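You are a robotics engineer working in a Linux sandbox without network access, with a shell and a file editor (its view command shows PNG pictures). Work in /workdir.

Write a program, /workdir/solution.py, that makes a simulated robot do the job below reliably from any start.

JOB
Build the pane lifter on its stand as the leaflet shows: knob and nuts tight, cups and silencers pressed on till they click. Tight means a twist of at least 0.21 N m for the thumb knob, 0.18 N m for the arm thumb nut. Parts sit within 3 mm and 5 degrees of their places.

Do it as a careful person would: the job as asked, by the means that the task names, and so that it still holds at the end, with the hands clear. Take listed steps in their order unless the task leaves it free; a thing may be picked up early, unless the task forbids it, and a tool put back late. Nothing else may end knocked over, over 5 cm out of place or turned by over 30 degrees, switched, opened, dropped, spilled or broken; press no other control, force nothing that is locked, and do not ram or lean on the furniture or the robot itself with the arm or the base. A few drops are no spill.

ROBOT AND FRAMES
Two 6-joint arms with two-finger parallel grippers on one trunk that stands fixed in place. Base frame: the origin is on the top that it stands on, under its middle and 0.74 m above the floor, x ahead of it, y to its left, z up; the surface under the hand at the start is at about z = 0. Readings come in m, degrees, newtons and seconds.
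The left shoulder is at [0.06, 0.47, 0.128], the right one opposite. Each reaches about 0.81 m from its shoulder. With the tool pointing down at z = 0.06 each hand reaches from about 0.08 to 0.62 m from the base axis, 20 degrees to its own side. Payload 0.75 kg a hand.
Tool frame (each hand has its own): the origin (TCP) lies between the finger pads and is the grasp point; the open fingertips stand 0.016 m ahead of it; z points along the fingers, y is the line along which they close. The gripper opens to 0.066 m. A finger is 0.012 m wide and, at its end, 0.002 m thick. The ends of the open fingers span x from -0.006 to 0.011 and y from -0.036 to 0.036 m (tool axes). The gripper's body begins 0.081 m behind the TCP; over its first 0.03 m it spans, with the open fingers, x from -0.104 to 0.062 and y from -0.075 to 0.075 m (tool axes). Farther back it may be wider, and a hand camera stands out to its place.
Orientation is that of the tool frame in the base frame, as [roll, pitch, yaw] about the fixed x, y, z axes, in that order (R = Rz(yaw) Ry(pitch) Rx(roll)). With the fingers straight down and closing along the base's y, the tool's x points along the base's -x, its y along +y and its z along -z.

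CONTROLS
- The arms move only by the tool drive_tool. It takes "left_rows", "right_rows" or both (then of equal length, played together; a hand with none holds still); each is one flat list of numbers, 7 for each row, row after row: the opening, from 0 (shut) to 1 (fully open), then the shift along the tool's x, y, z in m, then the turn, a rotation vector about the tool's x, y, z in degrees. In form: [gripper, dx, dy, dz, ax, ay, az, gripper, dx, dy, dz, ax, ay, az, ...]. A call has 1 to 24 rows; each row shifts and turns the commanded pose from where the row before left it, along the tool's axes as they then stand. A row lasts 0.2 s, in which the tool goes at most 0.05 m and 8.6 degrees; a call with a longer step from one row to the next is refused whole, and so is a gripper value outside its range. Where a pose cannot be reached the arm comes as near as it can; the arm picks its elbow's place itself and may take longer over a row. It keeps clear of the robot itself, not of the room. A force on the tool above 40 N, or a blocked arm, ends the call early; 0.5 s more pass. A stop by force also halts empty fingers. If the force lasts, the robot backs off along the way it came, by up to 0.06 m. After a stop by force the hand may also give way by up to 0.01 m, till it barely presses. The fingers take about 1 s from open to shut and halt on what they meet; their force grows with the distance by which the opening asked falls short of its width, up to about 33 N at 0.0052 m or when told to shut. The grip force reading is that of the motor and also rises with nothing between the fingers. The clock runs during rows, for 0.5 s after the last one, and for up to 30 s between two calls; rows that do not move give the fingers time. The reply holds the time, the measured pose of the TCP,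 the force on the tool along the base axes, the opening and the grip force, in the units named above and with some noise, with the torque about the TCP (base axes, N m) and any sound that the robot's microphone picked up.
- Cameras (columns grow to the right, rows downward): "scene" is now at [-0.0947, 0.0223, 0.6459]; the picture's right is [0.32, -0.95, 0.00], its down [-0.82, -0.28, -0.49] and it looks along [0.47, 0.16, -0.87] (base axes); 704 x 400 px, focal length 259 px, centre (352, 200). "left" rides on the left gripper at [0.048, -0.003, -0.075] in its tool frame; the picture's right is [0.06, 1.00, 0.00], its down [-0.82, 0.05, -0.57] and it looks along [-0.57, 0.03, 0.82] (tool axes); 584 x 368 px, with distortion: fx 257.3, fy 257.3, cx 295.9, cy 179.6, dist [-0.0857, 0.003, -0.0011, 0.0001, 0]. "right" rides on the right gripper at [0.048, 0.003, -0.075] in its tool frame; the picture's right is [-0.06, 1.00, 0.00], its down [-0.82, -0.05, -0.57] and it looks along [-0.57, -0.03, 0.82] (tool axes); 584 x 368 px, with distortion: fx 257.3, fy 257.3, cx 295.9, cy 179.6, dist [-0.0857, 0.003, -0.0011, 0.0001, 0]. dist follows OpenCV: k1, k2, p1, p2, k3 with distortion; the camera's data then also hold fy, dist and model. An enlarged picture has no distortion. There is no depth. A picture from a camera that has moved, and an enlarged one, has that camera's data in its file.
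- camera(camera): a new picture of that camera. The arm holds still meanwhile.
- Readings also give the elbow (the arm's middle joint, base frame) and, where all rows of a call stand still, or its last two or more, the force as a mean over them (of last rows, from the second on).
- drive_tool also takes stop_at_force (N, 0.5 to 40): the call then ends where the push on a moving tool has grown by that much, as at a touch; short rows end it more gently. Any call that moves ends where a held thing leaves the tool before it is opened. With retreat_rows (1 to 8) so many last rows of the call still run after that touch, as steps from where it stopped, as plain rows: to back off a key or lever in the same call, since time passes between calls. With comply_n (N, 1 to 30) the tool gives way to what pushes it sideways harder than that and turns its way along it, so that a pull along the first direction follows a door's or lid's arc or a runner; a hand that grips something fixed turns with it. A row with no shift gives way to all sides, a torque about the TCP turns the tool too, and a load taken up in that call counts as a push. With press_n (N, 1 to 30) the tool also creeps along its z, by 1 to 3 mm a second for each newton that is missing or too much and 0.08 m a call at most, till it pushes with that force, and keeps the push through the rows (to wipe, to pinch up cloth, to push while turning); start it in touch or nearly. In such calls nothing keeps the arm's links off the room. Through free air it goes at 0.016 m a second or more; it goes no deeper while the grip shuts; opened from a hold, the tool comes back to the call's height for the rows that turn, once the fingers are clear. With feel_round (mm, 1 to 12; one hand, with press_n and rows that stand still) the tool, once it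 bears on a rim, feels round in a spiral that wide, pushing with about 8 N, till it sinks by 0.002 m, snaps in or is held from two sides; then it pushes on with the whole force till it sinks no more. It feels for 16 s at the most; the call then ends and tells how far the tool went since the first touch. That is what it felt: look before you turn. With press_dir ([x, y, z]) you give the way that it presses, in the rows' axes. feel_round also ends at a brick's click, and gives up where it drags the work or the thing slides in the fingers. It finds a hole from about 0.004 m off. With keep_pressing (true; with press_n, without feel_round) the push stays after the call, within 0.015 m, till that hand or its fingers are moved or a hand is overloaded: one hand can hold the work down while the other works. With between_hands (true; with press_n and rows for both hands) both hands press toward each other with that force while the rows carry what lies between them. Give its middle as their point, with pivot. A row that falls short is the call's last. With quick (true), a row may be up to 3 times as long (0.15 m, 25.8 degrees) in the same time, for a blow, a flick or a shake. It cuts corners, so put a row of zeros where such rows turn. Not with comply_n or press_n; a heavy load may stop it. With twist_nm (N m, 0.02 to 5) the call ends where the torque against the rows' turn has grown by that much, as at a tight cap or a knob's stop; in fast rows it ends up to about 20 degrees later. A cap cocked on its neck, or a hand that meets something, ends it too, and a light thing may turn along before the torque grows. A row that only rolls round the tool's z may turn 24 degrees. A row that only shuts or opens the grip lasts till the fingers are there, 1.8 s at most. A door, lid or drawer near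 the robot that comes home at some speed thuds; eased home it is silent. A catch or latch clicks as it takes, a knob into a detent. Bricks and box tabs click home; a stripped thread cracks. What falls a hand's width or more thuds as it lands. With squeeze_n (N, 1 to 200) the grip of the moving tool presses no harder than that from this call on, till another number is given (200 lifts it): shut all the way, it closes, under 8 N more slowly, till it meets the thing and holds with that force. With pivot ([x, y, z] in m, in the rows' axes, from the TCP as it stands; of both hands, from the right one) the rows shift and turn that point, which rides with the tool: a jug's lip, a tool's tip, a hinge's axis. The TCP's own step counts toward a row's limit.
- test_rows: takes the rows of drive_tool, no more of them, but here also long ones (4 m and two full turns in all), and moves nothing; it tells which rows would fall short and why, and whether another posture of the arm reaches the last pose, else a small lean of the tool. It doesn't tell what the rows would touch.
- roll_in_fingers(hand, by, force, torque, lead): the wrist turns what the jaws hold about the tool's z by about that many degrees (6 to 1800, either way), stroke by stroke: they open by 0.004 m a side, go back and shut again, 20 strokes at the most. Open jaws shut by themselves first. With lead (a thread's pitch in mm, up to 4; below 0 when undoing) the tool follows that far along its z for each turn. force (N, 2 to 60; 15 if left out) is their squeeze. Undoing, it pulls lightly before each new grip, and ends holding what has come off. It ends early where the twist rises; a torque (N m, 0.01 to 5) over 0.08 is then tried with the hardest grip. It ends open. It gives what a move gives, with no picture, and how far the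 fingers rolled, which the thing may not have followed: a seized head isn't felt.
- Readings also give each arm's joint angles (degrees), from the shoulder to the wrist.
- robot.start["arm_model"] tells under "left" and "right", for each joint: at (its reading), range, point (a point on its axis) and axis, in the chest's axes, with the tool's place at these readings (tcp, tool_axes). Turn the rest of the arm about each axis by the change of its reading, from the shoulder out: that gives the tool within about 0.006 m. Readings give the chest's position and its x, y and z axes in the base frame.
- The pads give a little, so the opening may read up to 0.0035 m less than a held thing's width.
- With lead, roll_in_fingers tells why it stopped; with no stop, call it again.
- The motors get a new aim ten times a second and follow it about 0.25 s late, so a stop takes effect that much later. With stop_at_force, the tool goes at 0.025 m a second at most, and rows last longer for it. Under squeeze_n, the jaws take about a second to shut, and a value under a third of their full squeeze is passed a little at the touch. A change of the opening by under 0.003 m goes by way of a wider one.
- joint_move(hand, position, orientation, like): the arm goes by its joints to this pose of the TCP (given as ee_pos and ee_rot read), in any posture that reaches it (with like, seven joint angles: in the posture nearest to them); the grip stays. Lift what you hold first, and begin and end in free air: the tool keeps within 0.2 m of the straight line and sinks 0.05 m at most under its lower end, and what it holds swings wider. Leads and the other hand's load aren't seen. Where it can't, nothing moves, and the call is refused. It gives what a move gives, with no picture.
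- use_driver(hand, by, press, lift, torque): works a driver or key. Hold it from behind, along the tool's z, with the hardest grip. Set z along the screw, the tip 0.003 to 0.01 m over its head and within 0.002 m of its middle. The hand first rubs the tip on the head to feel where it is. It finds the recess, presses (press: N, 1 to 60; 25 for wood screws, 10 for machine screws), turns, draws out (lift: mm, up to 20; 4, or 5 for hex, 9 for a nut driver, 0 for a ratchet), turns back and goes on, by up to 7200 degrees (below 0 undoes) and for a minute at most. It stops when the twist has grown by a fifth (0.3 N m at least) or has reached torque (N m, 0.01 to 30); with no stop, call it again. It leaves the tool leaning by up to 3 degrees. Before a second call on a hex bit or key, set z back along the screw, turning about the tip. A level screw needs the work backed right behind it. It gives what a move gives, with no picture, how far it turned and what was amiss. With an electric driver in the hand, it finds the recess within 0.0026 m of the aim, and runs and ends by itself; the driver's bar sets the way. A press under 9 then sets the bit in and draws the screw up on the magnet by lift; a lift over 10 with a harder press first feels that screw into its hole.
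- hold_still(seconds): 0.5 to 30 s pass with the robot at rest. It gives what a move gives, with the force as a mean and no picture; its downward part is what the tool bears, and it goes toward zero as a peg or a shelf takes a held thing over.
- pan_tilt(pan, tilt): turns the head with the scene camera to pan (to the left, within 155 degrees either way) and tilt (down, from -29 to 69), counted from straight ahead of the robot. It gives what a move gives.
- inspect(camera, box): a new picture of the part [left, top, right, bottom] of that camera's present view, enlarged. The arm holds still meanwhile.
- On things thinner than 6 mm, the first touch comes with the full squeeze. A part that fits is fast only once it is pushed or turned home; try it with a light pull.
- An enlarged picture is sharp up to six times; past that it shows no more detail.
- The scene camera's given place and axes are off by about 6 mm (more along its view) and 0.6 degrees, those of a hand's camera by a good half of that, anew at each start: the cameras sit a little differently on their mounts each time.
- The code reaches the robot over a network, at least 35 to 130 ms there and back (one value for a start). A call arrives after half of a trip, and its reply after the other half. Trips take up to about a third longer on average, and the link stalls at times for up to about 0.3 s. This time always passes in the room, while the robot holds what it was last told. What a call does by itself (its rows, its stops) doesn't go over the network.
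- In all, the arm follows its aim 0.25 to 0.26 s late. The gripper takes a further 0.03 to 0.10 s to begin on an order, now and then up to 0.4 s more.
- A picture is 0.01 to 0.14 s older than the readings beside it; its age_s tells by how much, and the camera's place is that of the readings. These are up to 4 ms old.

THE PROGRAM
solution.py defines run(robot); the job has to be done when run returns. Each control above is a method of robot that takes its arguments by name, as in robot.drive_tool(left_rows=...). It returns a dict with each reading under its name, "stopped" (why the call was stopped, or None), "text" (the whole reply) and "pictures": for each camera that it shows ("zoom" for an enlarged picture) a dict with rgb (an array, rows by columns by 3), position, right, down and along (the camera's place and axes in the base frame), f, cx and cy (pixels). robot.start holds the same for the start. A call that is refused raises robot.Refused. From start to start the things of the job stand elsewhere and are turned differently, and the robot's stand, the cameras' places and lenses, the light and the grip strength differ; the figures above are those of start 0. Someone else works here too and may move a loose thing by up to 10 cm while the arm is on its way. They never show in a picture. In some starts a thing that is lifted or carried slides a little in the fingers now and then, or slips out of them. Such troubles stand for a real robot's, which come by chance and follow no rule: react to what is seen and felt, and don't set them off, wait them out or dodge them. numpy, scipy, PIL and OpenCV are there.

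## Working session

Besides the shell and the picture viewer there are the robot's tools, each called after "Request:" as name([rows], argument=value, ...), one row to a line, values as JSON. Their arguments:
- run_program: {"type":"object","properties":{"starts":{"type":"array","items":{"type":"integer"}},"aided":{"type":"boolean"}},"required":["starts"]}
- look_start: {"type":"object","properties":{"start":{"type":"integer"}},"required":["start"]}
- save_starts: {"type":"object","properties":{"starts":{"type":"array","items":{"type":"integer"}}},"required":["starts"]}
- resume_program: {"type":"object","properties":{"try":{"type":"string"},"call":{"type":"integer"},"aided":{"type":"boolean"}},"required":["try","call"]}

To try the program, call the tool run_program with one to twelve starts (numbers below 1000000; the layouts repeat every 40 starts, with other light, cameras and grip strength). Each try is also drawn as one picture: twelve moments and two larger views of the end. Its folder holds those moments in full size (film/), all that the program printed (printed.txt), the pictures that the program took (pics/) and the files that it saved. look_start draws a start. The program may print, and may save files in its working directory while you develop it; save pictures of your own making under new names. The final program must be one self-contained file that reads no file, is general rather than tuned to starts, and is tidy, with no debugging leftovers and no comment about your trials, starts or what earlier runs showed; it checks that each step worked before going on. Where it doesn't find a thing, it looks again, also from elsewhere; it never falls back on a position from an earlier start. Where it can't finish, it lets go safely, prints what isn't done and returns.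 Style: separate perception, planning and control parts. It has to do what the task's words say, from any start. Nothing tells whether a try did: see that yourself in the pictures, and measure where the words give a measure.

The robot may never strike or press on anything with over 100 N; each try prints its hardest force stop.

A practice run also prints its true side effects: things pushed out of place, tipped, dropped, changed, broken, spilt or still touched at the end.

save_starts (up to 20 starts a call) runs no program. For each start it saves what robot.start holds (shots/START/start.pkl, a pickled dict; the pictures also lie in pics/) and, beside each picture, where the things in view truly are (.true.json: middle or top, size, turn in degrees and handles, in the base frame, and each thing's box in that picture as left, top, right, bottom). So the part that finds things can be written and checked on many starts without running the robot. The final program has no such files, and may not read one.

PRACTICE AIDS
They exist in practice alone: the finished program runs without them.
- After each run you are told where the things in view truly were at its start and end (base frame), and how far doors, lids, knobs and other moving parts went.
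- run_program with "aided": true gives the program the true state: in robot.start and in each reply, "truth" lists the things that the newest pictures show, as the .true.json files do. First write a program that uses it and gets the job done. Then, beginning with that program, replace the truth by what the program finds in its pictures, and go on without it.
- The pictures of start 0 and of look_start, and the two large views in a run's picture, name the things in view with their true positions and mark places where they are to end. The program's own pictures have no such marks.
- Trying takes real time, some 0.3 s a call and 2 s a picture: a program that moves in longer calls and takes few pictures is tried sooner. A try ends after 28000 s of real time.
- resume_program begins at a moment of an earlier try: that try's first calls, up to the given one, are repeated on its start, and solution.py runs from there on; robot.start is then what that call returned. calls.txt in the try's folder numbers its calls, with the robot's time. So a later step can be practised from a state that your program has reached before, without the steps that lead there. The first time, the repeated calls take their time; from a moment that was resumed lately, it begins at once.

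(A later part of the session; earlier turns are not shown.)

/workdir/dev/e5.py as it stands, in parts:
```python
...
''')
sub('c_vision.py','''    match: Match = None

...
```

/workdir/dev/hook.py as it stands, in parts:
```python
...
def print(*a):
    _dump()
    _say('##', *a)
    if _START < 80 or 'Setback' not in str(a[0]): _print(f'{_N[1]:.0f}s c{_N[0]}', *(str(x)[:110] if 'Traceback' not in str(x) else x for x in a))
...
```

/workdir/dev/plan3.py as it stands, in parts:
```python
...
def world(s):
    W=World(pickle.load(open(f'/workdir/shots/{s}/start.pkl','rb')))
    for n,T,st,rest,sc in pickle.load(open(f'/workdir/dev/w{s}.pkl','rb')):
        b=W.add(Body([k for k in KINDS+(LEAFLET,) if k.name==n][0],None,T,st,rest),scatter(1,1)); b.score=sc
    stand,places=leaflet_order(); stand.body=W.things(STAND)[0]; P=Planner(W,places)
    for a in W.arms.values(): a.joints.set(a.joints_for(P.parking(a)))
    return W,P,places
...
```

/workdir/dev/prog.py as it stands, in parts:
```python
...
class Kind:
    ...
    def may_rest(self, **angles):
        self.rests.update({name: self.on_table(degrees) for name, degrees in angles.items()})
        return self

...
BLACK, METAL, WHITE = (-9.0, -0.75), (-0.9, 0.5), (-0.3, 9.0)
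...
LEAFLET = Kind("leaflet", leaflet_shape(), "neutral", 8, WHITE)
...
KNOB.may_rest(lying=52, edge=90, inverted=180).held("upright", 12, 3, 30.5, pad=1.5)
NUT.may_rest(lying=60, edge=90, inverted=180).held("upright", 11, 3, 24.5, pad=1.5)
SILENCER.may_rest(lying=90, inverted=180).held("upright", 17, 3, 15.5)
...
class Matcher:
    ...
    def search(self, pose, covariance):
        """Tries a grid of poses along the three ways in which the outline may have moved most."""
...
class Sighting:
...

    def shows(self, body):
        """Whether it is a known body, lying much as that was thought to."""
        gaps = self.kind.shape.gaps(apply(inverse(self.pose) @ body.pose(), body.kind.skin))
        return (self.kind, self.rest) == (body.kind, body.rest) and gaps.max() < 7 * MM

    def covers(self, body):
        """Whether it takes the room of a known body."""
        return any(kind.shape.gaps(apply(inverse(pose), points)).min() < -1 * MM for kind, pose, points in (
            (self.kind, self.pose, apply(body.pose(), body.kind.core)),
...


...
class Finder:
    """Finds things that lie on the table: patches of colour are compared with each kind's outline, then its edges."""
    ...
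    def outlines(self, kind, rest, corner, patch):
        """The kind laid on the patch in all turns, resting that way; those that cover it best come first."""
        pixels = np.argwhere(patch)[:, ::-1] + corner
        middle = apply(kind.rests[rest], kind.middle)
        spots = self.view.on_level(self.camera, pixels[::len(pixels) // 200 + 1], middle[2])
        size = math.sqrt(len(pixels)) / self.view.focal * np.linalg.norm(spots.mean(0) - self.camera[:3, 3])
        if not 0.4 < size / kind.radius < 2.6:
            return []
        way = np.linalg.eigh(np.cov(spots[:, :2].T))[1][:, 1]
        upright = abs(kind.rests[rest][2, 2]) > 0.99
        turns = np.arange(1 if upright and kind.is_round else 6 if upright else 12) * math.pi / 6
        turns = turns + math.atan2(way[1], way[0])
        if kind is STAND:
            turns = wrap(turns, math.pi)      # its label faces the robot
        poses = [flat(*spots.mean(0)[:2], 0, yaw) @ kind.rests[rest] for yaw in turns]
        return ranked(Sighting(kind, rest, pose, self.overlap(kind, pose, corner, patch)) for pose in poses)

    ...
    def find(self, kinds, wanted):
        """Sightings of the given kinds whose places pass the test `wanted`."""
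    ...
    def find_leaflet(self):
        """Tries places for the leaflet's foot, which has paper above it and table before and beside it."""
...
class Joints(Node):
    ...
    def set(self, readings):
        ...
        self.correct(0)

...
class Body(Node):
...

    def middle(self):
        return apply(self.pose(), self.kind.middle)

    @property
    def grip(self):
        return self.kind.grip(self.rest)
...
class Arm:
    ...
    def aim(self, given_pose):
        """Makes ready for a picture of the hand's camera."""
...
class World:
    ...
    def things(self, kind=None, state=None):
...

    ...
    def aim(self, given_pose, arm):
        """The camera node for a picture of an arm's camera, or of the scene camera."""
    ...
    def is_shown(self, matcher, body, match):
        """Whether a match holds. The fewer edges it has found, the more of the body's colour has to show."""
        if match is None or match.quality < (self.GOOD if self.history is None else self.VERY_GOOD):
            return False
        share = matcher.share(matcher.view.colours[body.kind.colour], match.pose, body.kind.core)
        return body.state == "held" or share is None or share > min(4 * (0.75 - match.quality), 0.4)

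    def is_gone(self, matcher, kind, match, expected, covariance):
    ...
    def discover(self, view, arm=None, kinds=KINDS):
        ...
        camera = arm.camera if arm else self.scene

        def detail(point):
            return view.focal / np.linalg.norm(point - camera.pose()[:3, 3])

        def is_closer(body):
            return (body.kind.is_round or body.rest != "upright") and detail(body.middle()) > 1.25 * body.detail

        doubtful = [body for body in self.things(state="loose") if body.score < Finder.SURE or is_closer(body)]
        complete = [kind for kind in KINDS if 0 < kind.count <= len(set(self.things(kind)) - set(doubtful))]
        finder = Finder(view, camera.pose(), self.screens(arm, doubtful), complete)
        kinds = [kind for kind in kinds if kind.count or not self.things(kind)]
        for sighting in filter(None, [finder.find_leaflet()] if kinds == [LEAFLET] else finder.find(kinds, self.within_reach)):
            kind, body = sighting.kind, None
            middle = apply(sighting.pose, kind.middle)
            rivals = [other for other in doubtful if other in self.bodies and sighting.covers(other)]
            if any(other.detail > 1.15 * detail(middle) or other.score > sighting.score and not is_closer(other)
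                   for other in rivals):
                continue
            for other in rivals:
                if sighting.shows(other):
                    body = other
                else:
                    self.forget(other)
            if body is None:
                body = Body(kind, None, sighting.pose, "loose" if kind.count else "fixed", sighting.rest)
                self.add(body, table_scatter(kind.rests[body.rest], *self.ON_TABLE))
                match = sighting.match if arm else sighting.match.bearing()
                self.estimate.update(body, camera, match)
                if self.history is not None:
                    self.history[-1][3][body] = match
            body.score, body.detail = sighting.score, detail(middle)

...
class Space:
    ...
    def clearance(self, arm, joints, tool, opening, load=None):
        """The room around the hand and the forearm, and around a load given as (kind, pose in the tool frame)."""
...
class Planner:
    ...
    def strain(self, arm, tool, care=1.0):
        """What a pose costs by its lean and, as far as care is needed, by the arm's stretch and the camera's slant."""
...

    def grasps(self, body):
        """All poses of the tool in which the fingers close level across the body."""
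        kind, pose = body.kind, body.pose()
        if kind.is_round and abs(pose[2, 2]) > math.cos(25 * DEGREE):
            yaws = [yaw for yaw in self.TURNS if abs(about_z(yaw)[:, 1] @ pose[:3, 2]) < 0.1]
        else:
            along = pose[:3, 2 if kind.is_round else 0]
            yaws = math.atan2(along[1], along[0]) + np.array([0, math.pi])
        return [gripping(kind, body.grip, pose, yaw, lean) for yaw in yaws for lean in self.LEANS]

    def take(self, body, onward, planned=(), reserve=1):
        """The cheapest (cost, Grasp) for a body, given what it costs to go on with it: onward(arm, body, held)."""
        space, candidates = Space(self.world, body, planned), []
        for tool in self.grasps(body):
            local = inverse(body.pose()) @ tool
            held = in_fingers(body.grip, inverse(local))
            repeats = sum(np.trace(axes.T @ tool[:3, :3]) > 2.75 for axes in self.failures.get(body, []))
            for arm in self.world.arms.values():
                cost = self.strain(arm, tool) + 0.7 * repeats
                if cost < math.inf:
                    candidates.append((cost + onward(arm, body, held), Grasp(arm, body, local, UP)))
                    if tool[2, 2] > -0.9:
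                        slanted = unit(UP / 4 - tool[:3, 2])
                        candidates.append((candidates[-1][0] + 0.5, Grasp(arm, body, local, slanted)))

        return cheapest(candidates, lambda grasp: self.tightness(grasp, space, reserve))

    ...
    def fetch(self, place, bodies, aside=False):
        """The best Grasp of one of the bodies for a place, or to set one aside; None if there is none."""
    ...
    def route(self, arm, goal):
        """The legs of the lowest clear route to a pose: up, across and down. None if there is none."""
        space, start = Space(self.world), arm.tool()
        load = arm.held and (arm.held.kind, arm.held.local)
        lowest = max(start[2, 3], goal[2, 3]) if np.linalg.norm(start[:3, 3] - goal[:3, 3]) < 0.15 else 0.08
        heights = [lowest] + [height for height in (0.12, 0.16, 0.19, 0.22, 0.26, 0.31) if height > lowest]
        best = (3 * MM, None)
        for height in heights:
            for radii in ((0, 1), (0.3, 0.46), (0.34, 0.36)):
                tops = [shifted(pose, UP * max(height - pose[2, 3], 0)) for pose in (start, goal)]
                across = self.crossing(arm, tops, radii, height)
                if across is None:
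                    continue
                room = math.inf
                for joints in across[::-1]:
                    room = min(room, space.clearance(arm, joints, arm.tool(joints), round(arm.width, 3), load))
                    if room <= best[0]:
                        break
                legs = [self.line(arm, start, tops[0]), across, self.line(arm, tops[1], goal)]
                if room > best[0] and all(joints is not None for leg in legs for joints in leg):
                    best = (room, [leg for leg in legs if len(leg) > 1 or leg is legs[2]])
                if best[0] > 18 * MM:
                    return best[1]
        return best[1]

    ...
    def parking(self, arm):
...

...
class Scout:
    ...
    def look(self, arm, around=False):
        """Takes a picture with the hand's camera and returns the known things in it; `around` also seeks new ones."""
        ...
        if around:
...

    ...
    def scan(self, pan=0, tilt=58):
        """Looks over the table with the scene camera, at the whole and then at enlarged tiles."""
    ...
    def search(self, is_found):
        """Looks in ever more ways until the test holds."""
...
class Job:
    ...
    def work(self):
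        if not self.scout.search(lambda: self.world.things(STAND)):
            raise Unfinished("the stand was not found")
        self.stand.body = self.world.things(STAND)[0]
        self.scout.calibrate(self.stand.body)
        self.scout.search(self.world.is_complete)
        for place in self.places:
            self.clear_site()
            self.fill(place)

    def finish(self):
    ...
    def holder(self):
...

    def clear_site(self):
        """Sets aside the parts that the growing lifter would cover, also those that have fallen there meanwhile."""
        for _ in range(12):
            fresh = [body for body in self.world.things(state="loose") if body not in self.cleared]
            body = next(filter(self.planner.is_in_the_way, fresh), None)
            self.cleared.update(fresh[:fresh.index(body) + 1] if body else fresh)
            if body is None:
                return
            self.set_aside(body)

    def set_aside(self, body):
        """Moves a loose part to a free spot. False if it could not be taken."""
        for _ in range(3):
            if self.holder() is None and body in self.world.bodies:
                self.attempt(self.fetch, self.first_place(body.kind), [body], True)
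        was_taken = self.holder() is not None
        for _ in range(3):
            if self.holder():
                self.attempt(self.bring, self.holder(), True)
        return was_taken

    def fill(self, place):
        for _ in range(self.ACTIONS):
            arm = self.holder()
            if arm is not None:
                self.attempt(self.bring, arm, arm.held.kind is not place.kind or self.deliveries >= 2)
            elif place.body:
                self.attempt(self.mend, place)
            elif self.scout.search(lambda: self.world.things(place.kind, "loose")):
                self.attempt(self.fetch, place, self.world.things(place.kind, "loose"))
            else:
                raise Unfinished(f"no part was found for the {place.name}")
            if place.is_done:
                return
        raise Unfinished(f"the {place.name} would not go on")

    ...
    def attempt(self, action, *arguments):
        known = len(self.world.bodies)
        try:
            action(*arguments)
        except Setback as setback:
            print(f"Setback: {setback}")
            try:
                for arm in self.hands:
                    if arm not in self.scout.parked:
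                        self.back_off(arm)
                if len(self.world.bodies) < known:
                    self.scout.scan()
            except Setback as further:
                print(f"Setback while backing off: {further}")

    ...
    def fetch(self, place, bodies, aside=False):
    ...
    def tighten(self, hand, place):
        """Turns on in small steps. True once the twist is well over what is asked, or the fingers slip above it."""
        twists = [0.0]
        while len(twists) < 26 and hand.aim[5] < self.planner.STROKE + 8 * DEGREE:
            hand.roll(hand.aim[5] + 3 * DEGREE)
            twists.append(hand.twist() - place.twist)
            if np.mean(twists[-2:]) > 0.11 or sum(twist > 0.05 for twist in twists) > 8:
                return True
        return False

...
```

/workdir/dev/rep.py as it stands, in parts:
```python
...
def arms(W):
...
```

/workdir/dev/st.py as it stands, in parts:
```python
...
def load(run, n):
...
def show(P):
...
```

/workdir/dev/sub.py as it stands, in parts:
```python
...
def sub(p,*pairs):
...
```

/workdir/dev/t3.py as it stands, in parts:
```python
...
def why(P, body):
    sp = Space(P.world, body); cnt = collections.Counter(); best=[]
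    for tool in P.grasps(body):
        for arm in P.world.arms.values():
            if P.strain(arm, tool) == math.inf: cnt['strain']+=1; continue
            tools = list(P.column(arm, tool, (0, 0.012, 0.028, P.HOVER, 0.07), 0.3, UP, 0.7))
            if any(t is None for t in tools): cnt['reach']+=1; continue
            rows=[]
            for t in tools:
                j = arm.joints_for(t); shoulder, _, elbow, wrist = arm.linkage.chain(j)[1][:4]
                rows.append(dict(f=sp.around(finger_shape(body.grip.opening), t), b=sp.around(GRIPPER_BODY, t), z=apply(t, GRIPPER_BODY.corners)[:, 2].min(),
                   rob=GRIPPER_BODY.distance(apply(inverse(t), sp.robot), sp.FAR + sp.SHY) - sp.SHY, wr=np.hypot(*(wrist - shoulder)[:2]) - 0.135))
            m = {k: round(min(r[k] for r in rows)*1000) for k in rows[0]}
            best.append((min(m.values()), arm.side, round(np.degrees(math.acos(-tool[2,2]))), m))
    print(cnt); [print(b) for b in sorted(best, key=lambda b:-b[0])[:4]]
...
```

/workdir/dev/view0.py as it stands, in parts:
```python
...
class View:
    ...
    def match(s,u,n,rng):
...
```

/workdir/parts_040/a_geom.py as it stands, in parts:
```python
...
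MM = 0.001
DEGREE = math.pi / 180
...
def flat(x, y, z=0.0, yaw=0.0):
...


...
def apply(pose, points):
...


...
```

```bash
cd /workdir/dev; cat sub.py; sed -n 1,102p ../parts/b_models.py; sed -n 160,166p ../parts/b_models.py; sed -n 172,261p ../parts/b_models.py
```

```text
def _p(p): return '/workdir/parts/'+p+('' if p.endswith('.py') else '.py')
def sub(p,*pairs):
    p=_p(p); s=open(p).read()
    for a,b in zip(pairs[::2],pairs[1::2]):
        assert a in s,a
        s=s.replace(a,b)
    open(p,'w').write(s)
def between(p,a,b,new):
    p=_p(p); s=open(p).read(); i=s.index(a); j=s.index(b,i) if b else len(s)
    open(p,'w').write(s[:i]+new+s[j:])
# ======================================================================================
# Models of the parts, the furniture and the gripper (mm, z up from the underside)
# ======================================================================================

@dataclass
class Grip:
    """How the fingers hold a part: they close along the y axis of a frame on it."""

    pose: np.ndarray
    bite: float                      # how far the fingertips go past that frame
    width: float                     # what the opening reads then
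    opening: float                   # how wide they open to pass the part
    pad: float                       # where along the tool's x the pads hold it
    spill: tuple = None              # a rest, and a pose from which the part falls into it when it is let go

    @property
    def point(self):
        return self.pose[:3, 3]

    def scatter(self, shift, spin):
        """The covariance of a part that may shift (mm) and turn (degrees) along the grip's axes."""
        return adjoint(self.pose) @ scatter(np.array(shift), np.array(spin)) @ adjoint(self.pose).T


@dataclass(eq=False)
class Kind:
    name: str
    shape: Shape
    colour: str
    painted: int                     # so many of the shape's first solids have that colour
    shade: tuple = (-9.0, 9.0)       # range of its brightness, as a logarithm of the table's
    count: int = 0                   # so many belong to the lifter
    is_round: bool = False
    weight: float = 0.0              # in newtons, where it matters

    def __post_init__(self):
        self.rests, self.grips = {"upright": np.eye(4)}, {}
        self.middle = np.mean([solid.middle for solid in self.shape.solids[:self.painted]], axis=0)
        self.radius = np.linalg.norm(self.shape.corners - self.middle, axis=1).max()
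        self.span = 2 * self.shape.corners[:, 1].max()
        self.skin = self.shape.skin(5 * MM if self.count else max(6 * MM, self.radius / 11))
        inside = np.vstack([solid.middle + 0.6 * (solid.skin(self.radius / 3) - solid.middle)
                            for solid in self.shape.solids[:self.painted]])
        self.core = inside[::len(inside) // 60 + 1]

    def on_table(self, degrees):
        """The pose in which it touches the table at the origin, tipped over by an angle."""
        pose = frame(axes=turn(np.radians((0, degrees, 0) if self.is_round else (degrees, 0, 0))))
        foot = apply(pose, self.middle) * (1, 1, 0) + UP * apply(pose, self.shape.corners)[:, 2].min()
        return shifted(pose, -foot)

    def may_rest(self, **angles):
        self.rests.update({name: self.on_table(degrees) for name, degrees in angles.items()})
        return self

    def held(self, rest, height, bite, width, pad=3.5, spill=None):
        """Adds the grip for a rest, at a height above the table. The upright one serves for rests that have none."""
        opening = round(self.span if rest == "upright" else width * MM, 3) + FINGER_GAP
        pose = inverse(self.rests[rest]) @ frame(UP * height * MM)
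        spill = spill and (spill[0], self.on_table(spill[1]))
        self.grips[rest] = Grip(pose, bite * MM, width * MM, opening, pad * MM, spill)
        return self

    def grip(self, rest="upright"):
        return self.grips.get(rest, self.grips["upright"])


def stand_shape():
    shape = Shape().box(-59.8, 59.8, -74.8, 74.8, 0, 6.9)
    shape.outline([(-54, -40.6, 6.9), (-39.3, -40.6, 6.9), (-39.3, 40.6, 6.9), (-54, 40.6, 6.9)])
    shape.cone(0, 0, 6.9, 34, 20, rims=(0, 0), sides=0).cone(0, 0, 34, 49.4, 34)
    shape.cone(0, 0, 49.4, 95.5, 3.6, rims=(0, 0))
    for side in (-1, 1):
        shape.cone(0, 22 * side, 49.4, 64, 2.4, rims=(0, 0))
        for end in (-1, 1):
            shape.ring(47.4 * end, 62.5 * side, 8.3, 4.8).ring(47.4 * end, 62.5 * side, 8.3, 2)
    return shape


def beam_shape():
    shape = Shape().box(-117.8, 117.8, -16, 16, 0, 11.7).ring(0, 0, 11.7, 4.45)
    for end in (-1, 1):
        shape.ring(22 * end, 0, 11.7, 2.9).cone(STUD * end, 0, 11.7, 36, 2.7, rims=(0, 4), sides=3)
        for near, far in ((78, 84.5), (111.4, 117.8)):
            shape.box(near * end, far * end, -16, 16, 11.7, 15.3, foot=False)
    return shape


def ejector_shape():
    shape = Shape().box(-52.9, 52.9, -15.9, 15.9, 0, 22).ring(0, 0, 22, 4.4)
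    for end in (-1, 1):
        shape.ring(22.1 * end, 0, 22, 2.95).ring(PORT * end, 0, 22, 4.17)
    return shape


def cross_arm_shape():
    shape = Shape().box(-72.9, 72.9, -12, 12, 0, 11.5).ring(0, 0, 11.5, 3.3, weight=3)
    for end in (-1, 1):
        shape.cone(POST * end, 0, 11.5, 14.8, 8.9, sides=0).cone(POST * end, 0, 14.8, 50, 3.85, rims=(0, 1))
    return shape


SLEEVE = Kind("sleeve", sleeve_shape(), "yellow", 1, count=4, is_round=True)
CUP = Kind("suction cup", cup_shape(), "neutral", 4, BLACK, count=4, is_round=True)

BEAM.may_rest(lying=90).held("upright", 6, 3.5, 32).held("lying", 25, 4, 12, spill=("upright", 50))
EJECTOR.may_rest(lying=90).held("upright", 10, 4, 32).held("lying", 25, 4, 22, spill=("upright", 42))
CROSS_ARM.may_rest(lying=90).held("upright", 8, 2, 24).held("lying", 18, 3, 12, spill=("upright", 40))
KNOB.may_rest(lying=52, edge=90, inverted=180).held("upright", 12, 3, 30.5, pad=1.5)

GRIPPER_BODY = (Shape().box(-28, 28, -75, 75, -106, -81).box(38, 62, -11, 11, -92, -70).box(28, 50, -11, 11, -106, -85)
                .box(-104, -28, -28, 28, -150, -102).box(-32, 28, -28, 28, -215, -106))
POLE = Kind("pole", Shape().cone(0, 0, 0, 16, 54).cone(0, 0, 16, 60, 42).hull(
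    [(x + dx, dy, z) for x, z in ((0, 60), (-230, 400)) for dx in (-30, 30) for dy in (-30, 30)]), "neutral", 3)
ARM_BASE = Kind("arm base", Shape().cone(0, 0, 0, 20, 108).cone(0, 0, 20, 82, 72).cone(0, 0, 82, 165, 58)
                .box(-200, -60, -52, 52, 0, 62), "neutral", 4)


class Linkage:
    """The kinematics of one arm: waist, shoulder, elbow and a wrist whose three axes meet in a point."""

    MASSES = np.array([0.8, 0.3, 0.5, 0.7])      # upper arm, elbow, forearm and hand, in kg

    def __init__(self, model, chest):
        real = [0, 1, 3, 4, 5, 6]
        points = np.array(model["point"])[real] + chest
        self.shoulder = points[1]
        self.upper = np.linalg.norm(points[2] - points[1])
        self.fore = np.linalg.norm(points[4] - points[2])
        self.hand = np.linalg.norm(np.add(model["tcp"], chest) - points[4])
        upper = points[2] - points[1]
        self.crank = math.atan2(np.cross(UP, upper) @ model["axis"][1], upper[2]) - math.radians(model["at"][1])
        mirror = np.sign(model["axis"][0][2])
        self.signs = np.array([mirror, 1, 1, mirror, 1, mirror])
        self.low, self.high = np.radians(model["range"])[real].T

    def from_readings(self, degrees):
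        return np.radians(np.delete(degrees, 2)) * self.signs

    def refined(self, joints, pose):
        """The joint angles that agree best with rounded readings of themselves and of the tool's pose."""
        tool, points, axes = self.chain(joints)
        weights = np.r_[np.ones(3) / (0.06 * MM), np.ones(3) / (0.03 * DEGREE)]
        slopes = weights[:, None] * (adjoint(inverse(tool)) @ np.r_[np.cross(points, axes).T, axes.T])
        stiffness = slopes.T @ slopes + np.eye(6) / (0.03 * DEGREE) ** 2
        return joints + np.linalg.solve(stiffness, slopes.T @ (weights * difference(tool, pose)))

    def to_readings(self, joints):
        return np.insert(np.degrees(joints * self.signs), 2, 0.0).tolist()

    def chain(self, joints):
        """The tool's pose, and a point on each joint's axis with that axis."""
        waist = about_z(joints[0])
        elbow = self.shoulder + self.upper * waist @ about_y(joints[1] + self.crank)[:, 2]
        forearm = waist @ about_y(joints[1] + joints[2])
        wrist = elbow + self.fore * forearm[:, 2]
        hand = forearm @ about_z(joints[3]) @ about_y(joints[4])
        points = np.array([self.shoulder, self.shoulder, elbow, wrist, wrist, wrist])
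        axes = np.array([UP, waist[:, 1], waist[:, 1], forearm[:, 2], hand[:, 1], hand[:, 2]])
        return frame(wrist + self.hand * hand[:, 2], hand @ about_z(joints[5])), points, axes

    def forward(self, joints):
        return self.chain(joints)[0]

    def stretch(self, pose):
        """How far the wrist lies from the shoulder, as a share of the arm's length."""
        return np.linalg.norm(pose[:3, 3] - self.hand * pose[:3, 2] - self.shoulder) / (self.upper + self.fore)

    def inverse(self, pose):
        """The joint angles for a pose of the tool, elbow up, or None where it lies out of reach."""
        x, y, z = pose[:3, 3] - self.hand * pose[:3, 2] - self.shoulder
        span = math.hypot(x, y, z)
        cosine = (span ** 2 - self.upper ** 2 - self.fore ** 2) / (2 * self.upper * self.fore)
        if abs(cosine) >= 1:
            return None
        bend = math.acos(cosine)
        upper = math.acos(z / span) - math.atan2(self.fore * math.sin(bend), self.upper + self.fore * cosine)
        waist = math.atan2(y, x)
        rest = (about_z(waist) @ about_y(upper + bend)).T @ pose[:3, :3]
        return np.array([waist, upper - self.crank, bend + self.crank, math.atan2(rest[1, 2], rest[0, 2]),
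                         math.acos(np.clip(rest[2, 2], -1, 1)), math.atan2(rest[2, 1], -rest[2, 0])])

    def allows(self, joints, margin=0.0):
        return joints is not None and np.all(joints > self.low + margin) and np.all(joints < self.high - margin)

    def weight(self, joints):
        """The torque of the arm's own weight about each joint."""
        pose, points, axes = self.chain(joints)
        shoulder, elbow, wrist = points[0], points[2], points[3]
        places = np.array([(shoulder + elbow) / 2, (2 * elbow + wrist) / 3, (elbow + 4 * wrist) / 5,
                           (wrist + pose[:3, 3]) / 2])
        borne = np.array([[1, 1, 1, 1]] * 2 + [[0, 1, 1, 1]] + [[0, 0, 0, 1]] * 3) * self.MASSES
        lever = borne @ places - borne.sum(1)[:, None] * points
        return 9.81 * (lever[:, 0] * axes[:, 1] - lever[:, 1] * axes[:, 0])

    def pushing(self, joints, force):
        """The torque about each joint that pushes the tool down with a force."""
        pose, points, axes = self.chain(joints)
        return force * (np.cross(pose[:3, 3] - points, -UP) * axes).sum(1)
```

```bash
cd /workdir/dev; python3 - <<'E'
from sub import *
sub('b_models', 'NUT.may_rest(lying=60,', 'NUT.may_rest(lying=56,', 'KNOB.may_rest(lying=52,', 'KNOB.may_rest(lying=51,')
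sub('d_world',
'''        """Whether a match holds. The fewer edges it has found, the more of the body's colour has to show."""
        if match is None or match.quality < (self.GOOD if self.history is None else self.VERY_GOOD):
            return False
        share = matcher.share(matcher.view.colours[body.kind.colour], match.pose, body.kind.core)
        return body.state == "held" or share is None or share > min(4 * (0.75 - match.quality), 0.4)
''',
'''        """Whether a match holds. The fewer edges it has found, the more of the body's colour has to show,
        unless that is metal on its side, which mirrors the table."""
        if match is None or match.quality < (self.GOOD if self.history is None else self.VERY_GOOD):
            return False
        if body.state == "held" or body.kind.shade == METAL and body.rest in ("lying", "edge"):
            return True
        share = matcher.share(matcher.view.colours[body.kind.colour], match.pose, body.kind.core)
        return share is None or share > min(4 * (0.75 - match.quality), 0.4)
''',
'''        doubtful = [body for body in self.things(state="loose") if body.score < Finder.SURE or is_closer(body)]
''',
'''        def prevails(body, sighting):
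            is_outdated = is_closer(body) and (sighting.kind is body.kind or sighting.score > Finder.SURE)
            return body.detail > 1.15 * detail(sighting.middle()) or body.score > sighting.score and not is_outdated

        doubtful = [body for body in self.things(state="loose") if body.score < Finder.SURE or is_closer(body)]
''',
'''        for sighting in filter(None, [finder.find_leaflet()] if kinds == [LEAFLET] else finder.find(kinds, self.within_reach)):
            kind, body = sighting.kind, None
            middle = apply(sighting.pose, kind.middle)
            rivals = [other for other in doubtful if other in self.bodies and sighting.covers(other)]
            if any(other.detail > 1.15 * detail(middle) or other.score > sighting.score and not is_closer(other)
                   for other in rivals):
                continue
''',
'''        for sighting in finder.find_leaflet() if kinds == [LEAFLET] else finder.find(kinds, self.within_reach):
            kind, body = sighting.kind, None
            rivals = [other for other in doubtful if other in self.bodies and sighting.covers(other)]
            is_surplus = 0 < kind.count <= len(set(self.things(kind)) - set(rivals))
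            if any(prevails(other, sighting) for other in rivals) or rivals and is_surplus and sighting.score < Finder.SURE:
                continue
''',
'body.score, body.detail = sighting.score, detail(middle)', 'body.score, body.detail = sighting.score, detail(sighting.middle())')
sub('c_vision', '''    def shows(self, body):
''', '''    def middle(self):
        return apply(self.pose, self.kind.middle)

    def shows(self, body):
''', '''            return None
        best.pose = self.camera @ best.match.pose
        return best
''', '''            return []
        best.pose = self.camera @ best.match.pose
        return [best]
''')
sub('e_plan', '''        best = (3 * MM, None)
''', '''        best, opening = (3 * MM, None), round(arm.width, 3)
        at_start = space.clearance(arm, arm.readings, start, opening, load)
''', '''                for joints in across[::-1]:
                    room = min(room, space.clearance(arm, joints, arm.tool(joints), round(arm.width, 3), load))
                    if room <= best[0]:
''', '''                for index, joints in list(enumerate(across))[::-1]:
                    here = space.clearance(arm, joints, arm.tool(joints), opening, load)
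                    if index > 2 or here < at_start - 3 * MM:        # a tight spot may be left
                        room = min(room, here)
                    if room <= best[0]:
''',
'''    def grasps(self, body):
        """All poses of the tool in which the fingers close level across the body."""
        kind, pose = body.kind, body.pose()
''', '''    def grasps(self, body, slide):
        """All poses of the tool in which the fingers close level across the body, so far from its middle."""
        kind, pose = body.kind, body.pose() @ flat(slide, 0)
''',
'''        for tool in self.grasps(body):
''', '''        slides = [0] if reserve == 1 or body.kind.is_round else [0, -25 * MM, 25 * MM]
        for slide, tool in ((slide, tool) for slide in slides for tool in self.grasps(body, slide)):
''', 'cost = self.strain(arm, tool) + 0.7 * repeats', 'cost = self.strain(arm, tool) + 0.7 * (repeats + (slide != 0))')
sub('g_job', '''        twists = [0.0]
        while len(twists) < 26 and hand.aim[5] < self.planner.STROKE + 8 * DEGREE:
''', '''        twists, width = [0.0], hand.arm.width
        while len(twists) < 26 and hand.aim[5] < self.planner.STROKE + 8 * DEGREE and hand.arm.width > width - 2.5 * MM:
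''')
E
grep -n "^def flat" -A3 ../parts/a_geom.py; cd ..; python3 build.py none; cd dev; sed -i 's/for tool in P.grasps(body):/for tool in [t for s in (0,-.025,.025) for t in P.grasps(body,s)]:/' t3.py; cat >> t3.py <<'E'
g = P.fetch(P.places[3],[b]); print(g and (g.arm.side, g.local[:3,3]*1000, g.way))
for n in (180,183):
    P = load('040_start122', n); arm = P.world.arms['left']; r = P.route(arm, P.parking(arm)); print(r and [len(l) for l in r])
E
OMP_NUM_THREADS=1 python3 t3.py | tail -9
```

```text
53:def flat(x, y, z=0.0, yaw=0.0):
54-    return frame((x, y, z), about_z(yaw))
55-
56-
(-6, 'left', 30, {'f': -6, 'b': 4, 'z': 60, 'rob': 30, 'wr': 441})
Counter({'strain': 44, 'reach': 2})
(9, 'left', 30, {'f': 9, 'b': 22, 'z': 63, 'rob': 30, 'wr': 441})
(8, 'left', 15, {'f': 8, 'b': 14, 'z': 82, 'rob': 30, 'wr': 399})
(8, 'left', 15, {'f': 8, 'b': 14, 'z': 100, 'rob': 30, 'wr': 408})
(6, 'left', 30, {'f': 6, 'b': 22, 'z': 60, 'rob': 30, 'wr': 441})
None
[19, 1]
[19, 1]
```

```bash
cd /workdir/dev; python3 - <<'E'
from sub import *
sub('g_job', '''                return True
            look()
        return is_found()
''', '''                return True
            try:
                look()
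            except Setback as setback:
                print(f"A look was given up: {setback}")
        return is_found()
''',
'''        for place in self.places:
            self.clear_site()
            self.fill(place)
''', '''        for place in self.places:
            self.fill(place)
''',
'''        for _ in range(self.ACTIONS):
            arm = self.holder()
''', '''        for _ in range(self.ACTIONS):
            self.clear_site()
            arm = self.holder()
''',
'''            body = next(filter(self.planner.is_in_the_way, fresh), None)
''', '''            if self.holder():
                return
            body = next(filter(self.planner.is_in_the_way, fresh), None)
''',
'''                    self.scout.scan()
            except''', '''                    self.scout.scan()
                    self.scout.search(self.world.is_complete)
            except''')
sub('g_job', '''            fresh = [body for body in self.world.things(state="loose") if body not in self.cleared]
            if self.holder():
                return
''', '''            fresh = [body for body in self.world.things(state="loose") if body not in self.cleared and not self.holder()]
''')
E
cat ../parts/a_geom.py; sed -n 1,184p ../parts/d_world.py; cat ../build.py
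```

```text
"""Builds the pane lifter on its stand with two arms.

Geometry and models come first, then perception (World), planning (Planner), control (Hand) and the job (Job).
Lengths are in metres and angles in radians, unless a comment says otherwise.
"""
import math
import re
from dataclasses import dataclass
from functools import cached_property, lru_cache, partial

import cv2
import numpy as np
from scipy.spatial import ConvexHull, cKDTree
from scipy.spatial.transform import Rotation

MM = 0.001
DEGREE = math.pi / 180
UP = np.array([0.0, 0.0, 1.0])


# ======================================================================================
# Rigid motions
# ======================================================================================

def turn(vector):
    return cv2.Rodrigues(np.array(vector, float))[0]


def turn_vector(matrix):
    sine = np.array([matrix[2, 1] - matrix[1, 2], matrix[0, 2] - matrix[2, 0], matrix[1, 0] - matrix[0, 1]]) / 2
    angle = math.atan2(math.hypot(*sine), (matrix.trace() - 1) / 2)
    return sine / np.sinc(angle / math.pi) if angle < 3 else Rotation.from_matrix(matrix).as_rotvec()


def frame(position=(0.0, 0.0, 0.0), axes=None):
    pose = np.eye(4)
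    pose[:3, 3] = position
    if axes is not None:
        pose[:3, :3] = axes
    return pose


def about_y(angle):
    cos, sin = math.cos(angle), math.sin(angle)
    return np.array([[cos, 0, sin], [0, 1, 0], [-sin, 0, cos]])


def about_z(angle):
    cos, sin = math.cos(angle), math.sin(angle)
    return np.array([[cos, -sin, 0], [sin, cos, 0], [0, 0, 1]])


def flat(x, y, z=0.0, yaw=0.0):
    return frame((x, y, z), about_z(yaw))


def downward(yaw, lean=0.0):
    """The axes of a tool that points down with its x away from a heading, then leans toward that heading."""
    return about_z(yaw) @ about_y(math.pi - lean)


def inverse(pose):
    return frame(-pose[:3, :3].T @ pose[:3, 3], pose[:3, :3].T)


def apply(pose, points):
    return np.asarray(points, float) @ pose[:3, :3].T + pose[:3, 3]


def nudge(step):
    """A pose from three shifts and a rotation vector."""
    return frame(step[:3], turn(step[3:]))


def difference(start, end):
    """The step, in the axes of start, that leads to end."""
    change = inverse(start) @ end
    return np.r_[change[:3, 3], turn_vector(change[:3, :3])]


def adjoint(pose):
    """Carries a small step from the axes of pose into the axes around it."""
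    x, y, z = pose[:3, 3]
    result = np.zeros((6, 6))
    result[:3, :3] = result[3:, 3:] = pose[:3, :3]
    result[:3, 3:] = np.array([[0, -z, y], [z, 0, -x], [-y, x, 0]]) @ pose[:3, :3]
    return result


def shifted(pose, shift):
    return frame(pose[:3, 3] + shift, pose[:3, :3])


def turned(pose, rotation, point):
    """The pose turned by a rotation matrix about a point."""
    return frame(point - rotation @ point, rotation) @ pose


def heading(pose):
    return math.atan2(pose[1, 0], pose[0, 0])


def tilt(pose):
    return math.acos(np.clip(pose[2, 2], -1, 1))


def scatter(shift, spin, point=(0.0, 0.0, 0.0)):
    """The covariance of a pose that may shift (mm, per axis) and turn about a point (degrees, per axis)."""
    spread = adjoint(frame(point)) * np.r_[np.ones(3) * shift * MM, np.ones(3) * spin * DEGREE]
    return spread @ spread.T


def wrap(angle, period=2 * np.pi):
    return (angle + period / 2) % period - period / 2


def unit(vectors):
    return vectors / np.maximum(np.linalg.norm(vectors, axis=-1, keepdims=True), 1e-12)


# ======================================================================================
# Shapes
# ======================================================================================

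class Solid:
    """A convex piece, kept as corner points and bounding planes."""

    def __init__(self, corners):
        self.corners = np.array(corners, float)
        planes = np.unique(ConvexHull(self.corners).equations.round(7), axis=0)
        self.normals, self.offsets = planes[:, :3], planes[:, 3]
        self.middle = (self.corners.min(0) + self.corners.max(0)) / 2

    def skin(self, spacing):
        """Points that cover the surface, no farther apart than the spacing."""
        points = []
        for a, b, c in self.corners[ConvexHull(self.corners).simplices]:
            count = math.ceil(max(np.linalg.norm([b - a, c - a, c - b], axis=1)) / spacing * 2)
            i, j = np.triu_indices(count + 1)
            points.append(a + (np.outer(i, b - a) + np.outer(count - j, c - a)) / count)
        points = np.vstack(points)
        kept = np.unique(np.round(points / spacing), axis=0, return_index=True)[1]
        return np.vstack([self.corners, points[kept]])

    def hides(self, eye, rays, margin):
        """Which rays from the eye pass through this piece."""
        slope = self.normals @ rays.T
        slope[slope == 0] = 1e-12
        crossing = (margin - self.normals @ eye - self.offsets)[:, None] / slope
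        return np.where(slope < 0, crossing, 0).max(0) < np.where(slope > 0, crossing, 1).min(0)


def grazes(rays, balls):
    """Which rays from the origin (columns) pass through which balls (rows), each given as x, y, z and radius."""
    dots, lengths = balls[:, :3] @ rays.T, (rays * rays).sum(1)
    along = np.clip(dots / lengths, 0, 1)
    return along * (2 * dots - along * lengths) > (balls ** 2 @ (1, 1, 1, -1))[:, None]


def spread_out(counts):
    """For so many samples on each of several edges: the edge of each sample, and how far along it lies (0 to 1)."""
    counts = counts.astype(int)
    edge = np.repeat(np.arange(len(counts)), counts)
    return edge, (np.arange(len(edge)) - (np.cumsum(counts) - counts)[edge] + 0.5) / counts[edge]


def ball_around(points):
    middle = (points.min(0) + points.max(0)) / 2
    return np.r_[middle, np.linalg.norm(points - middle, axis=1).max() + 1 * MM]


class Shape:
    """Convex pieces with the edges that a camera can find on them. Sizes are given in mm."""

    def __init__(self):
        self.solids, self.lines, self.rings, self.cones = [], [], [], []

    def line(self, start, end):
        self.lines.append((np.array(start, float) * MM, np.array(end, float) * MM))
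        return self

    def outline(self, corners):
        for start, end in zip(corners, corners[1:] + corners[:1]):
            self.line(start, end)
        return self

    def ring(self, x, y, z, radius, weight=1):
        self.rings += [np.array([x, y, z, radius]) * MM] * weight
        return self

    def hull(self, corners):
        self.solids.append(Solid(np.array(corners, float) * MM))
        return self

    def box(self, x0, x1, y0, y1, z0, z1, foot=True):
        plan = [(x0, y0), (x1, y0), (x1, y1), (x0, y1)]
        for z in (z0, z1) if foot else (z1,):
            self.outline([(x, y, z) for x, y in plan])
        return self.hull([(x, y, z) for x, y in plan for z in (z0, z1)])

    def cone(self, x, y, z0, z1, r0, r1=None, rims=(1, 1), sides=1):
        """A round piece. The edges of its two rims and of its sides count so many times in a fit."""
        r1 = r0 if r1 is None else r1
        angles = np.linspace(0, 2 * np.pi, 20, endpoint=False)
        self.ring(x, y, z0, r0, rims[0]).ring(x, y, z1, r1, rims[1])
        self.cones += [np.array([x, y, z0, z1, r0, r1]) * MM] * sides
        return self.hull([(x + r * np.cos(a), y + r * np.sin(a), z) for z, r in ((z0, r0), (z1, r1)) for a in angles])

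    @cached_property
    def corners(self):
        return np.vstack([solid.corners for solid in self.solids])

    @cached_property
    def ball(self):
        return ball_around(self.corners)

    @cached_property
    def balls(self):
        return np.array([ball_around(solid.corners) for solid in self.solids])

    def skin(self, spacing):
        return np.vstack([solid.skin(spacing) for solid in self.solids])

    def gaps(self, points):
        """How far each of the points lies outside the shape."""
        return np.min([(points @ solid.normals.T + solid.offsets).max(1) for solid in self.solids], axis=0)

    def distance(self, points, far):
        """How far the nearest of the points lies outside the shape, at most `far`."""
        points = points[np.all((points > self.corners.min(0) - far) & (points < self.corners.max(0) + far), axis=1)]
        return self.gaps(points).min(initial=far) if len(points) else far

    def hides(self, eye, points, margin):
        """Which of the points the shape, grown by a margin, hides from the eye."""
        rays, hidden = points - eye, np.zeros(len(points), bool)
        for solid, near in zip(self.solids, grazes(rays, self.balls - np.append(eye, 0))):
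            near &= ~hidden
            if near.any():
                hidden[near] = solid.hides(eye, rays[near], margin)
        return hidden

    def contours(self, eye):
        """The straight edges, and the lines along which the round sides turn away from the eye."""
        lines = list(self.lines)
        for x, y, z0, z1, r0, r1 in self.cones:
            cosine = (r0 + (r1 - r0) * (eye[2] - z0) / (z1 - z0)) / max(math.hypot(eye[0] - x, eye[1] - y), 1e-9)
            for side in (-1, 1) if abs(cosine) < 1 else ():
                angle = math.atan2(eye[1] - y, eye[0] - x) + side * math.acos(cosine)
                lines.append([(x + r * math.cos(angle), y + r * math.sin(angle), z) for z, r in ((z0, r0), (z1, r1))])
        return np.array(lines).reshape(-1, 2, 3)

    def edges(self, eye, pitch):
        """Points on the edges seen from the eye, about pitch radians apart, and the edges' directions."""
        starts, ends = self.contours(eye).transpose(1, 0, 2)
        line, share = spread_out(np.minimum(np.linalg.norm(unit(ends - eye) - unit(starts - eye), axis=1) / pitch, 60))
        rings = np.array(self.rings).reshape(-1, 4)
        counts = np.minimum(2 * np.pi * rings[:, 3] / np.linalg.norm(rings[:, :3] - eye, axis=1) / pitch, 72)
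        ring, turns = spread_out(counts * (counts >= 5))
        cos, sin = np.cos(2 * np.pi * turns), np.sin(2 * np.pi * turns)
        points = np.vstack([starts[line] + share[:, None] * (ends - starts)[line],
                            rings[ring, :3] + rings[ring, 3:] * np.array([cos, sin, 0 * cos]).T])
        tangents = np.vstack([unit(ends - starts)[line], np.array([-sin, cos, 0 * cos]).T])
        shown = ~self.hides(eye, points, -0.03 * MM)
        return points[shown], tangents[shown]


class Group:
    """Several shapes, each with its pose, whose edges are sought together."""

    def __init__(self, members):
        self.members = members

    def edges(self, eye, pitch):
        edges = [(pose, *shape.edges(apply(inverse(pose), eye), pitch)) for shape, pose in self.members]
        return (np.vstack([apply(pose, points) for pose, points, _ in edges]),
                np.vstack([tangents @ pose[:3, :3].T for pose, _, tangents in edges]))
# ======================================================================================
# Perception: where everything is
# ======================================================================================

class Node:
    """A frame whose pose on its parent is known only roughly. The unknowns are shifts and turns along the parent's axes."""

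    size = 6

    def __init__(self, parent, local):
        self.parent, self.local = parent, local

    def pose(self):
        return self.local if self.parent is None else self.parent.pose() @ self.local

    def twists(self):
        """How the frame moves, in the base frame, with each of its unknowns."""
        return adjoint(self.pose()) @ adjoint(frame(axes=self.local[:3, :3].T))

    def spread(self, covariance):
        """The covariance of the unknowns for one that is given in the frame's own axes."""
        axes = adjoint(frame(axes=self.local[:3, :3]))
        return axes @ covariance @ axes.T

    def correct(self, step):
        self.local = frame(self.local[:3, 3] + step[:3], turn(step[3:]) @ self.local[:3, :3])


class Joints(Node):
    """An arm's joints: each truly stands off its reading by an offset, and gives way under the arm's weight."""

    size = 12

    def __init__(self, parent, linkage, readings):
        super().__init__(parent, None)
        self.linkage, self.errors = linkage, np.zeros(12)
        self.set(readings)

    def set(self, readings):
        self.readings, self.load = readings, self.linkage.weight(readings)
        self.correct(0)

    def spread(self, covariance):
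        return covariance

    def hidden(self, load):
        return self.errors[:6] + self.errors[6:] * load

    def correct(self, step):
        self.errors += step
        self.local, self.points, self.axes = self.linkage.chain(self.readings + self.hidden(self.load))

    def twists(self):
        twists = adjoint(self.parent.pose()) @ np.r_[np.cross(self.points, self.axes).T, self.axes.T]
        return np.c_[twists, twists * self.load]


class Body(Node):
    """A thing. Its state is loose, held, mounted, fixed or robot."""

    def __init__(self, kind, parent, local, state, rest="upright"):
        super().__init__(parent, local)
        self.kind, self.state, self.rest = kind, state, rest
        self.score = self.detail = 0.0      # how well it was recognised, and in how many pixels to the metre

    def middle(self):
        return apply(self.pose(), self.kind.middle)

    @property
    def grip(self):
        return self.kind.grip(self.rest)


class Estimate:
    """An extended Kalman filter over the unknowns of all nodes."""

    MODEL_ERROR = scatter(0.15, 0.15)

    def __init__(self):
        self.priors, self.spans, self.covariance = {}, {}, np.zeros((0, 0))

    def add(self, node, covariance):
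        count = len(self.covariance)
        self.priors[node], self.spans[node] = covariance, slice(count, count + node.size)
        self.covariance = np.pad(self.covariance, (0, node.size))
        self.loosen(node, covariance)
        return node

    def remove(self, node):
        span, start = self.spans.pop(node), 0
        del self.priors[node]
        self.covariance = np.delete(np.delete(self.covariance, span, 0), span, 1)
        for other in self.spans:
            self.spans[other], start = slice(start, start + other.size), start + other.size

    def loosen(self, node, covariance, keep=1.0):
        span = self.spans[node]
        self.covariance[span] *= keep
        self.covariance[:, span] *= keep
        self.covariance[span, span] += node.spread(covariance)

    def restart(self):
        """Keeps the present values, but with the first uncertainty."""
        for node, covariance in self.priors.items():
            self.loosen(node, covariance, keep=0.0)

    def expect(self, body, camera):
        """The body's pose as the camera should see it, its covariance, and its slopes by the unknowns."""
        slopes = np.zeros((6, len(self.covariance)))
        for node, sign in ((body, 1), (camera, -1)):
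            while node is not None:
                slopes[:, self.spans[node]] += sign * node.twists()
                node = node.parent
        slopes = adjoint(inverse(body.pose())) @ slopes
        return inverse(camera.pose()) @ body.pose(), slopes @ self.covariance @ slopes.T + self.MODEL_ERROR, slopes

    def update(self, body, camera, match):
        expected, covariance, slopes = self.expect(body, camera)
        prior = np.linalg.inv(covariance)
        after = np.linalg.inv(prior + match.information)
        gain = self.covariance @ slopes.T @ prior
        step = gain @ after @ (match.pull + match.information @ difference(expected, match.pose))
        goal = expected @ nudge(slopes @ step)
        for _ in range(2):
            for node, span in self.spans.items():
                node.correct(step[span])
            step = gain @ difference(inverse(camera.pose()) @ body.pose(), goal)
        self.covariance -= gain @ (covariance - after) @ gain.T
        self.covariance = (self.covariance + self.covariance.T) / 2


class Arm:
    """What is known of one arm. Joint angles are always those that the robot reads."""

    SWAY = scatter(0.35, 0.12)      # what the model of the joints leaves unexplained in any one posture

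    def __init__(self, side, start, estimate):
        self.side, self.estimate = side, estimate
        self.linkage = Linkage(start["arm_model"][side], np.array(start["chest position"]))
        tool = self.read_pose(start)
        self.mount = inverse(tool) @ camera_pose(start["pictures"][side])
        self.width = start[side + "_gripper_width"]
        self.held = None
        self.pictured = self.linkage.inverse(tool)
        errors = np.diag(np.radians([1.2, 1.2, 1, 3.3, 2.2, 2.8, 0, 0.1, 0.1, 0.15, 0.3, 0]) ** 2)
        self.base = estimate.add(Node(None, np.eye(4)), scatter(4, 0.3, self.linkage.shoulder))
        self.joints = estimate.add(Joints(self.base, self.linkage, self.pictured), errors)
        self.sway = estimate.add(Node(self.joints, np.eye(4)), self.SWAY)
        self.camera = estimate.add(Node(self.sway, self.mount), scatter(3, 0.4))
        self.fingers = estimate.add(Node(self.sway, np.eye(4)), scatter(0.8, 0.2))

    def read_pose(self, reply):
        axes = Rotation.from_euler("xyz", reply[self.side + "_ee_rot"], degrees=True).as_matrix()
        return frame(reply[self.side + "_ee_pos"], axes)

    def take(self, reply):
        joints = self.linkage.from_readings(reply[self.side + "_joint angles"])
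        self.joints.set(self.linkage.refined(joints, self.read_pose(reply)))
        self.width = reply[self.side + "_gripper_width"]

    def aim(self, given_pose):
        """Makes ready for a picture of the hand's camera."""
        joints = self.linkage.inverse(given_pose @ inverse(self.mount))
        if joints is not None and np.abs(joints - self.joints.readings).max() < 90 * DEGREE:
            self.joints.set(joints)
        keep = 0.95 * math.exp(-np.linalg.norm(self.joints.readings - self.pictured) / 0.6)
        self.estimate.loosen(self.sway, (1 - keep ** 2) * self.SWAY, keep)
        self.sway.local = nudge(keep * difference(np.eye(4), self.sway.local))
        self.pictured = self.joints.readings

    @property
    def readings(self):
        return self.joints.readings

    def finger_shape(self):
        return finger_shape(round(self.width, 4))

    def tool(self, joints=None):
        """Where the fingers truly are, now or at other joint angles."""
        if joints is None:
            return self.fingers.pose()
        true = joints + self.joints.hidden(self.linkage.weight(joints))
        return self.base.local @ self.linkage.forward(true) @ self.sway.local @ self.fingers.local

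import glob,sys
def build(hook=None,out='solution.py'):
    s='\n\n'.join(open(f).read() for f in sorted(glob.glob('/workdir/parts/*.py')))
    open('/workdir/dev/prog.py','w').write(s)
    if hook: s+='\n\n'+open(hook).read()
    if out: open('/workdir/'+out,'w').write(s)
if __name__=='__main__':
    a=sys.argv[1:]
    build(a[0] if a and a[0] not in('none','final') else None, None if not a or a[0]=='none' else 'solution.py')
```

```bash
cd /workdir; awk 'length>120 {print FILENAME":"FNR":"length": "$0}' parts/*.py | sed 's/parts\///'
```

```text
c_vision.py:55:122:         rays = np.c_[(np.atleast_2d(pixels) - self.centre) / self.focal, np.ones(np.size(pixels) // 2)] @ camera[:3, :3].T
c_vision.py:115:121:         """The match without what size and foreshortening tell, which a distant camera misjudges for all things alike."""
c_vision.py:117:122:         keep = np.linalg.inv(np.eye(6) + self.information @ (np.outer(eye, eye) / 10 + scatter(0, np.array([10, 10, 0]))))
c_vision.py:129:126:         self.balls = np.array([(*apply(pose, screen.ball[:3]), screen.ball[3]) for screen, pose, _ in screens]).reshape(-1, 4)
c_vision.py:277:122:                 cv2.drawContours(patch, cv2.findContours(patch, cv2.RETR_EXTERNAL, cv2.CHAIN_APPROX_SIMPLE)[0], -1, 1, -1)
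d_world.py:6:124:     """A frame whose pose on its parent is known only roughly. The unknowns are shifts and turns along the parent's axes."""
d_world.py:245:128:         self.estimate.loosen(body, spread ** 2 * body.grip.scatter((1.5, 0.1, 1.5), (0.3, 1 if body.kind.is_round else 3, 0.1)))
d_world.py:262:123:             matches = sorted(filter(None, (matcher.fit(pose, covariance) for pose in poses)), key=lambda one: -one.quality)
d_world.py:380:124:             if any(prevails(other, sighting) for other in rivals) or rivals and is_surplus and sighting.score < Finder.SURE:
e_plan.py:53:125:     posts = [(f"{end} {side}", arm, way * POST) for side, arm in zip(sides, arms) for end, way in (("far", -1), ("near", 1))]
e_plan.py:153:121:     RANKS = {"upright": 0, "lying": 4, "edge": 4.5, "inverted": 8}      # what it costs to stand a part up from each rest
e_plan.py:195:125:         return 0.3 * (lean / 30) ** 2 + care * (0.4 * (max(slant - 40, 0) / 25) ** 2 + (max(stretch - 0.93, 0) / 0.075) ** 2)
e_plan.py:249:125:         return self.crowding(grasp.arm, space, tools, grasp.body.grip.opening, None if is_on_pegs else (kind, held), reserve)
e_plan.py:356:124:         return self.near(arm, gripping(place.kind, place.kind.grip(), shifted(place.seat(), UP * place.thread / 3), yaw, 0))
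e_plan.py:362:122:             holds = [in_fingers(grip, inverse(gripping(place.kind, grip, np.eye(4), 0, lean))) for lean in self.LEANS[:5]]
e_plan.py:408:126:         return min(self.crowding(arm, space, self.column(arm, tool, (0, 0.07), 1.5), grip.opening, None, 1) for tool in tools)
e_plan.py:487:122:             joints = self.within_reach(arm, frame(point - axes @ (arm.mount[:3, 3] + (-distance / 3, 0, distance)), axes))
f_control.py:54:124:         load = self.linkage.weight(joints) + self.linkage.pushing(joints, self.arm.held.kind.weight if self.arm.held else 0)
g_job.py:152:121:             fresh = [body for body in self.world.things(state="loose") if body not in self.cleared and not self.holder()]
g_job.py:408:121:             enough = max(end + 4 * MM, entry - 4 * MM if place.clicks else entry - 8 * MM if place.kind is SLEEVE else 0)
g_job.py:496:126:             return self.planner.near(arm, shifted(self.planner.screwing(arm, place, math.atan2(out[1], out[0])), UP * height))
```

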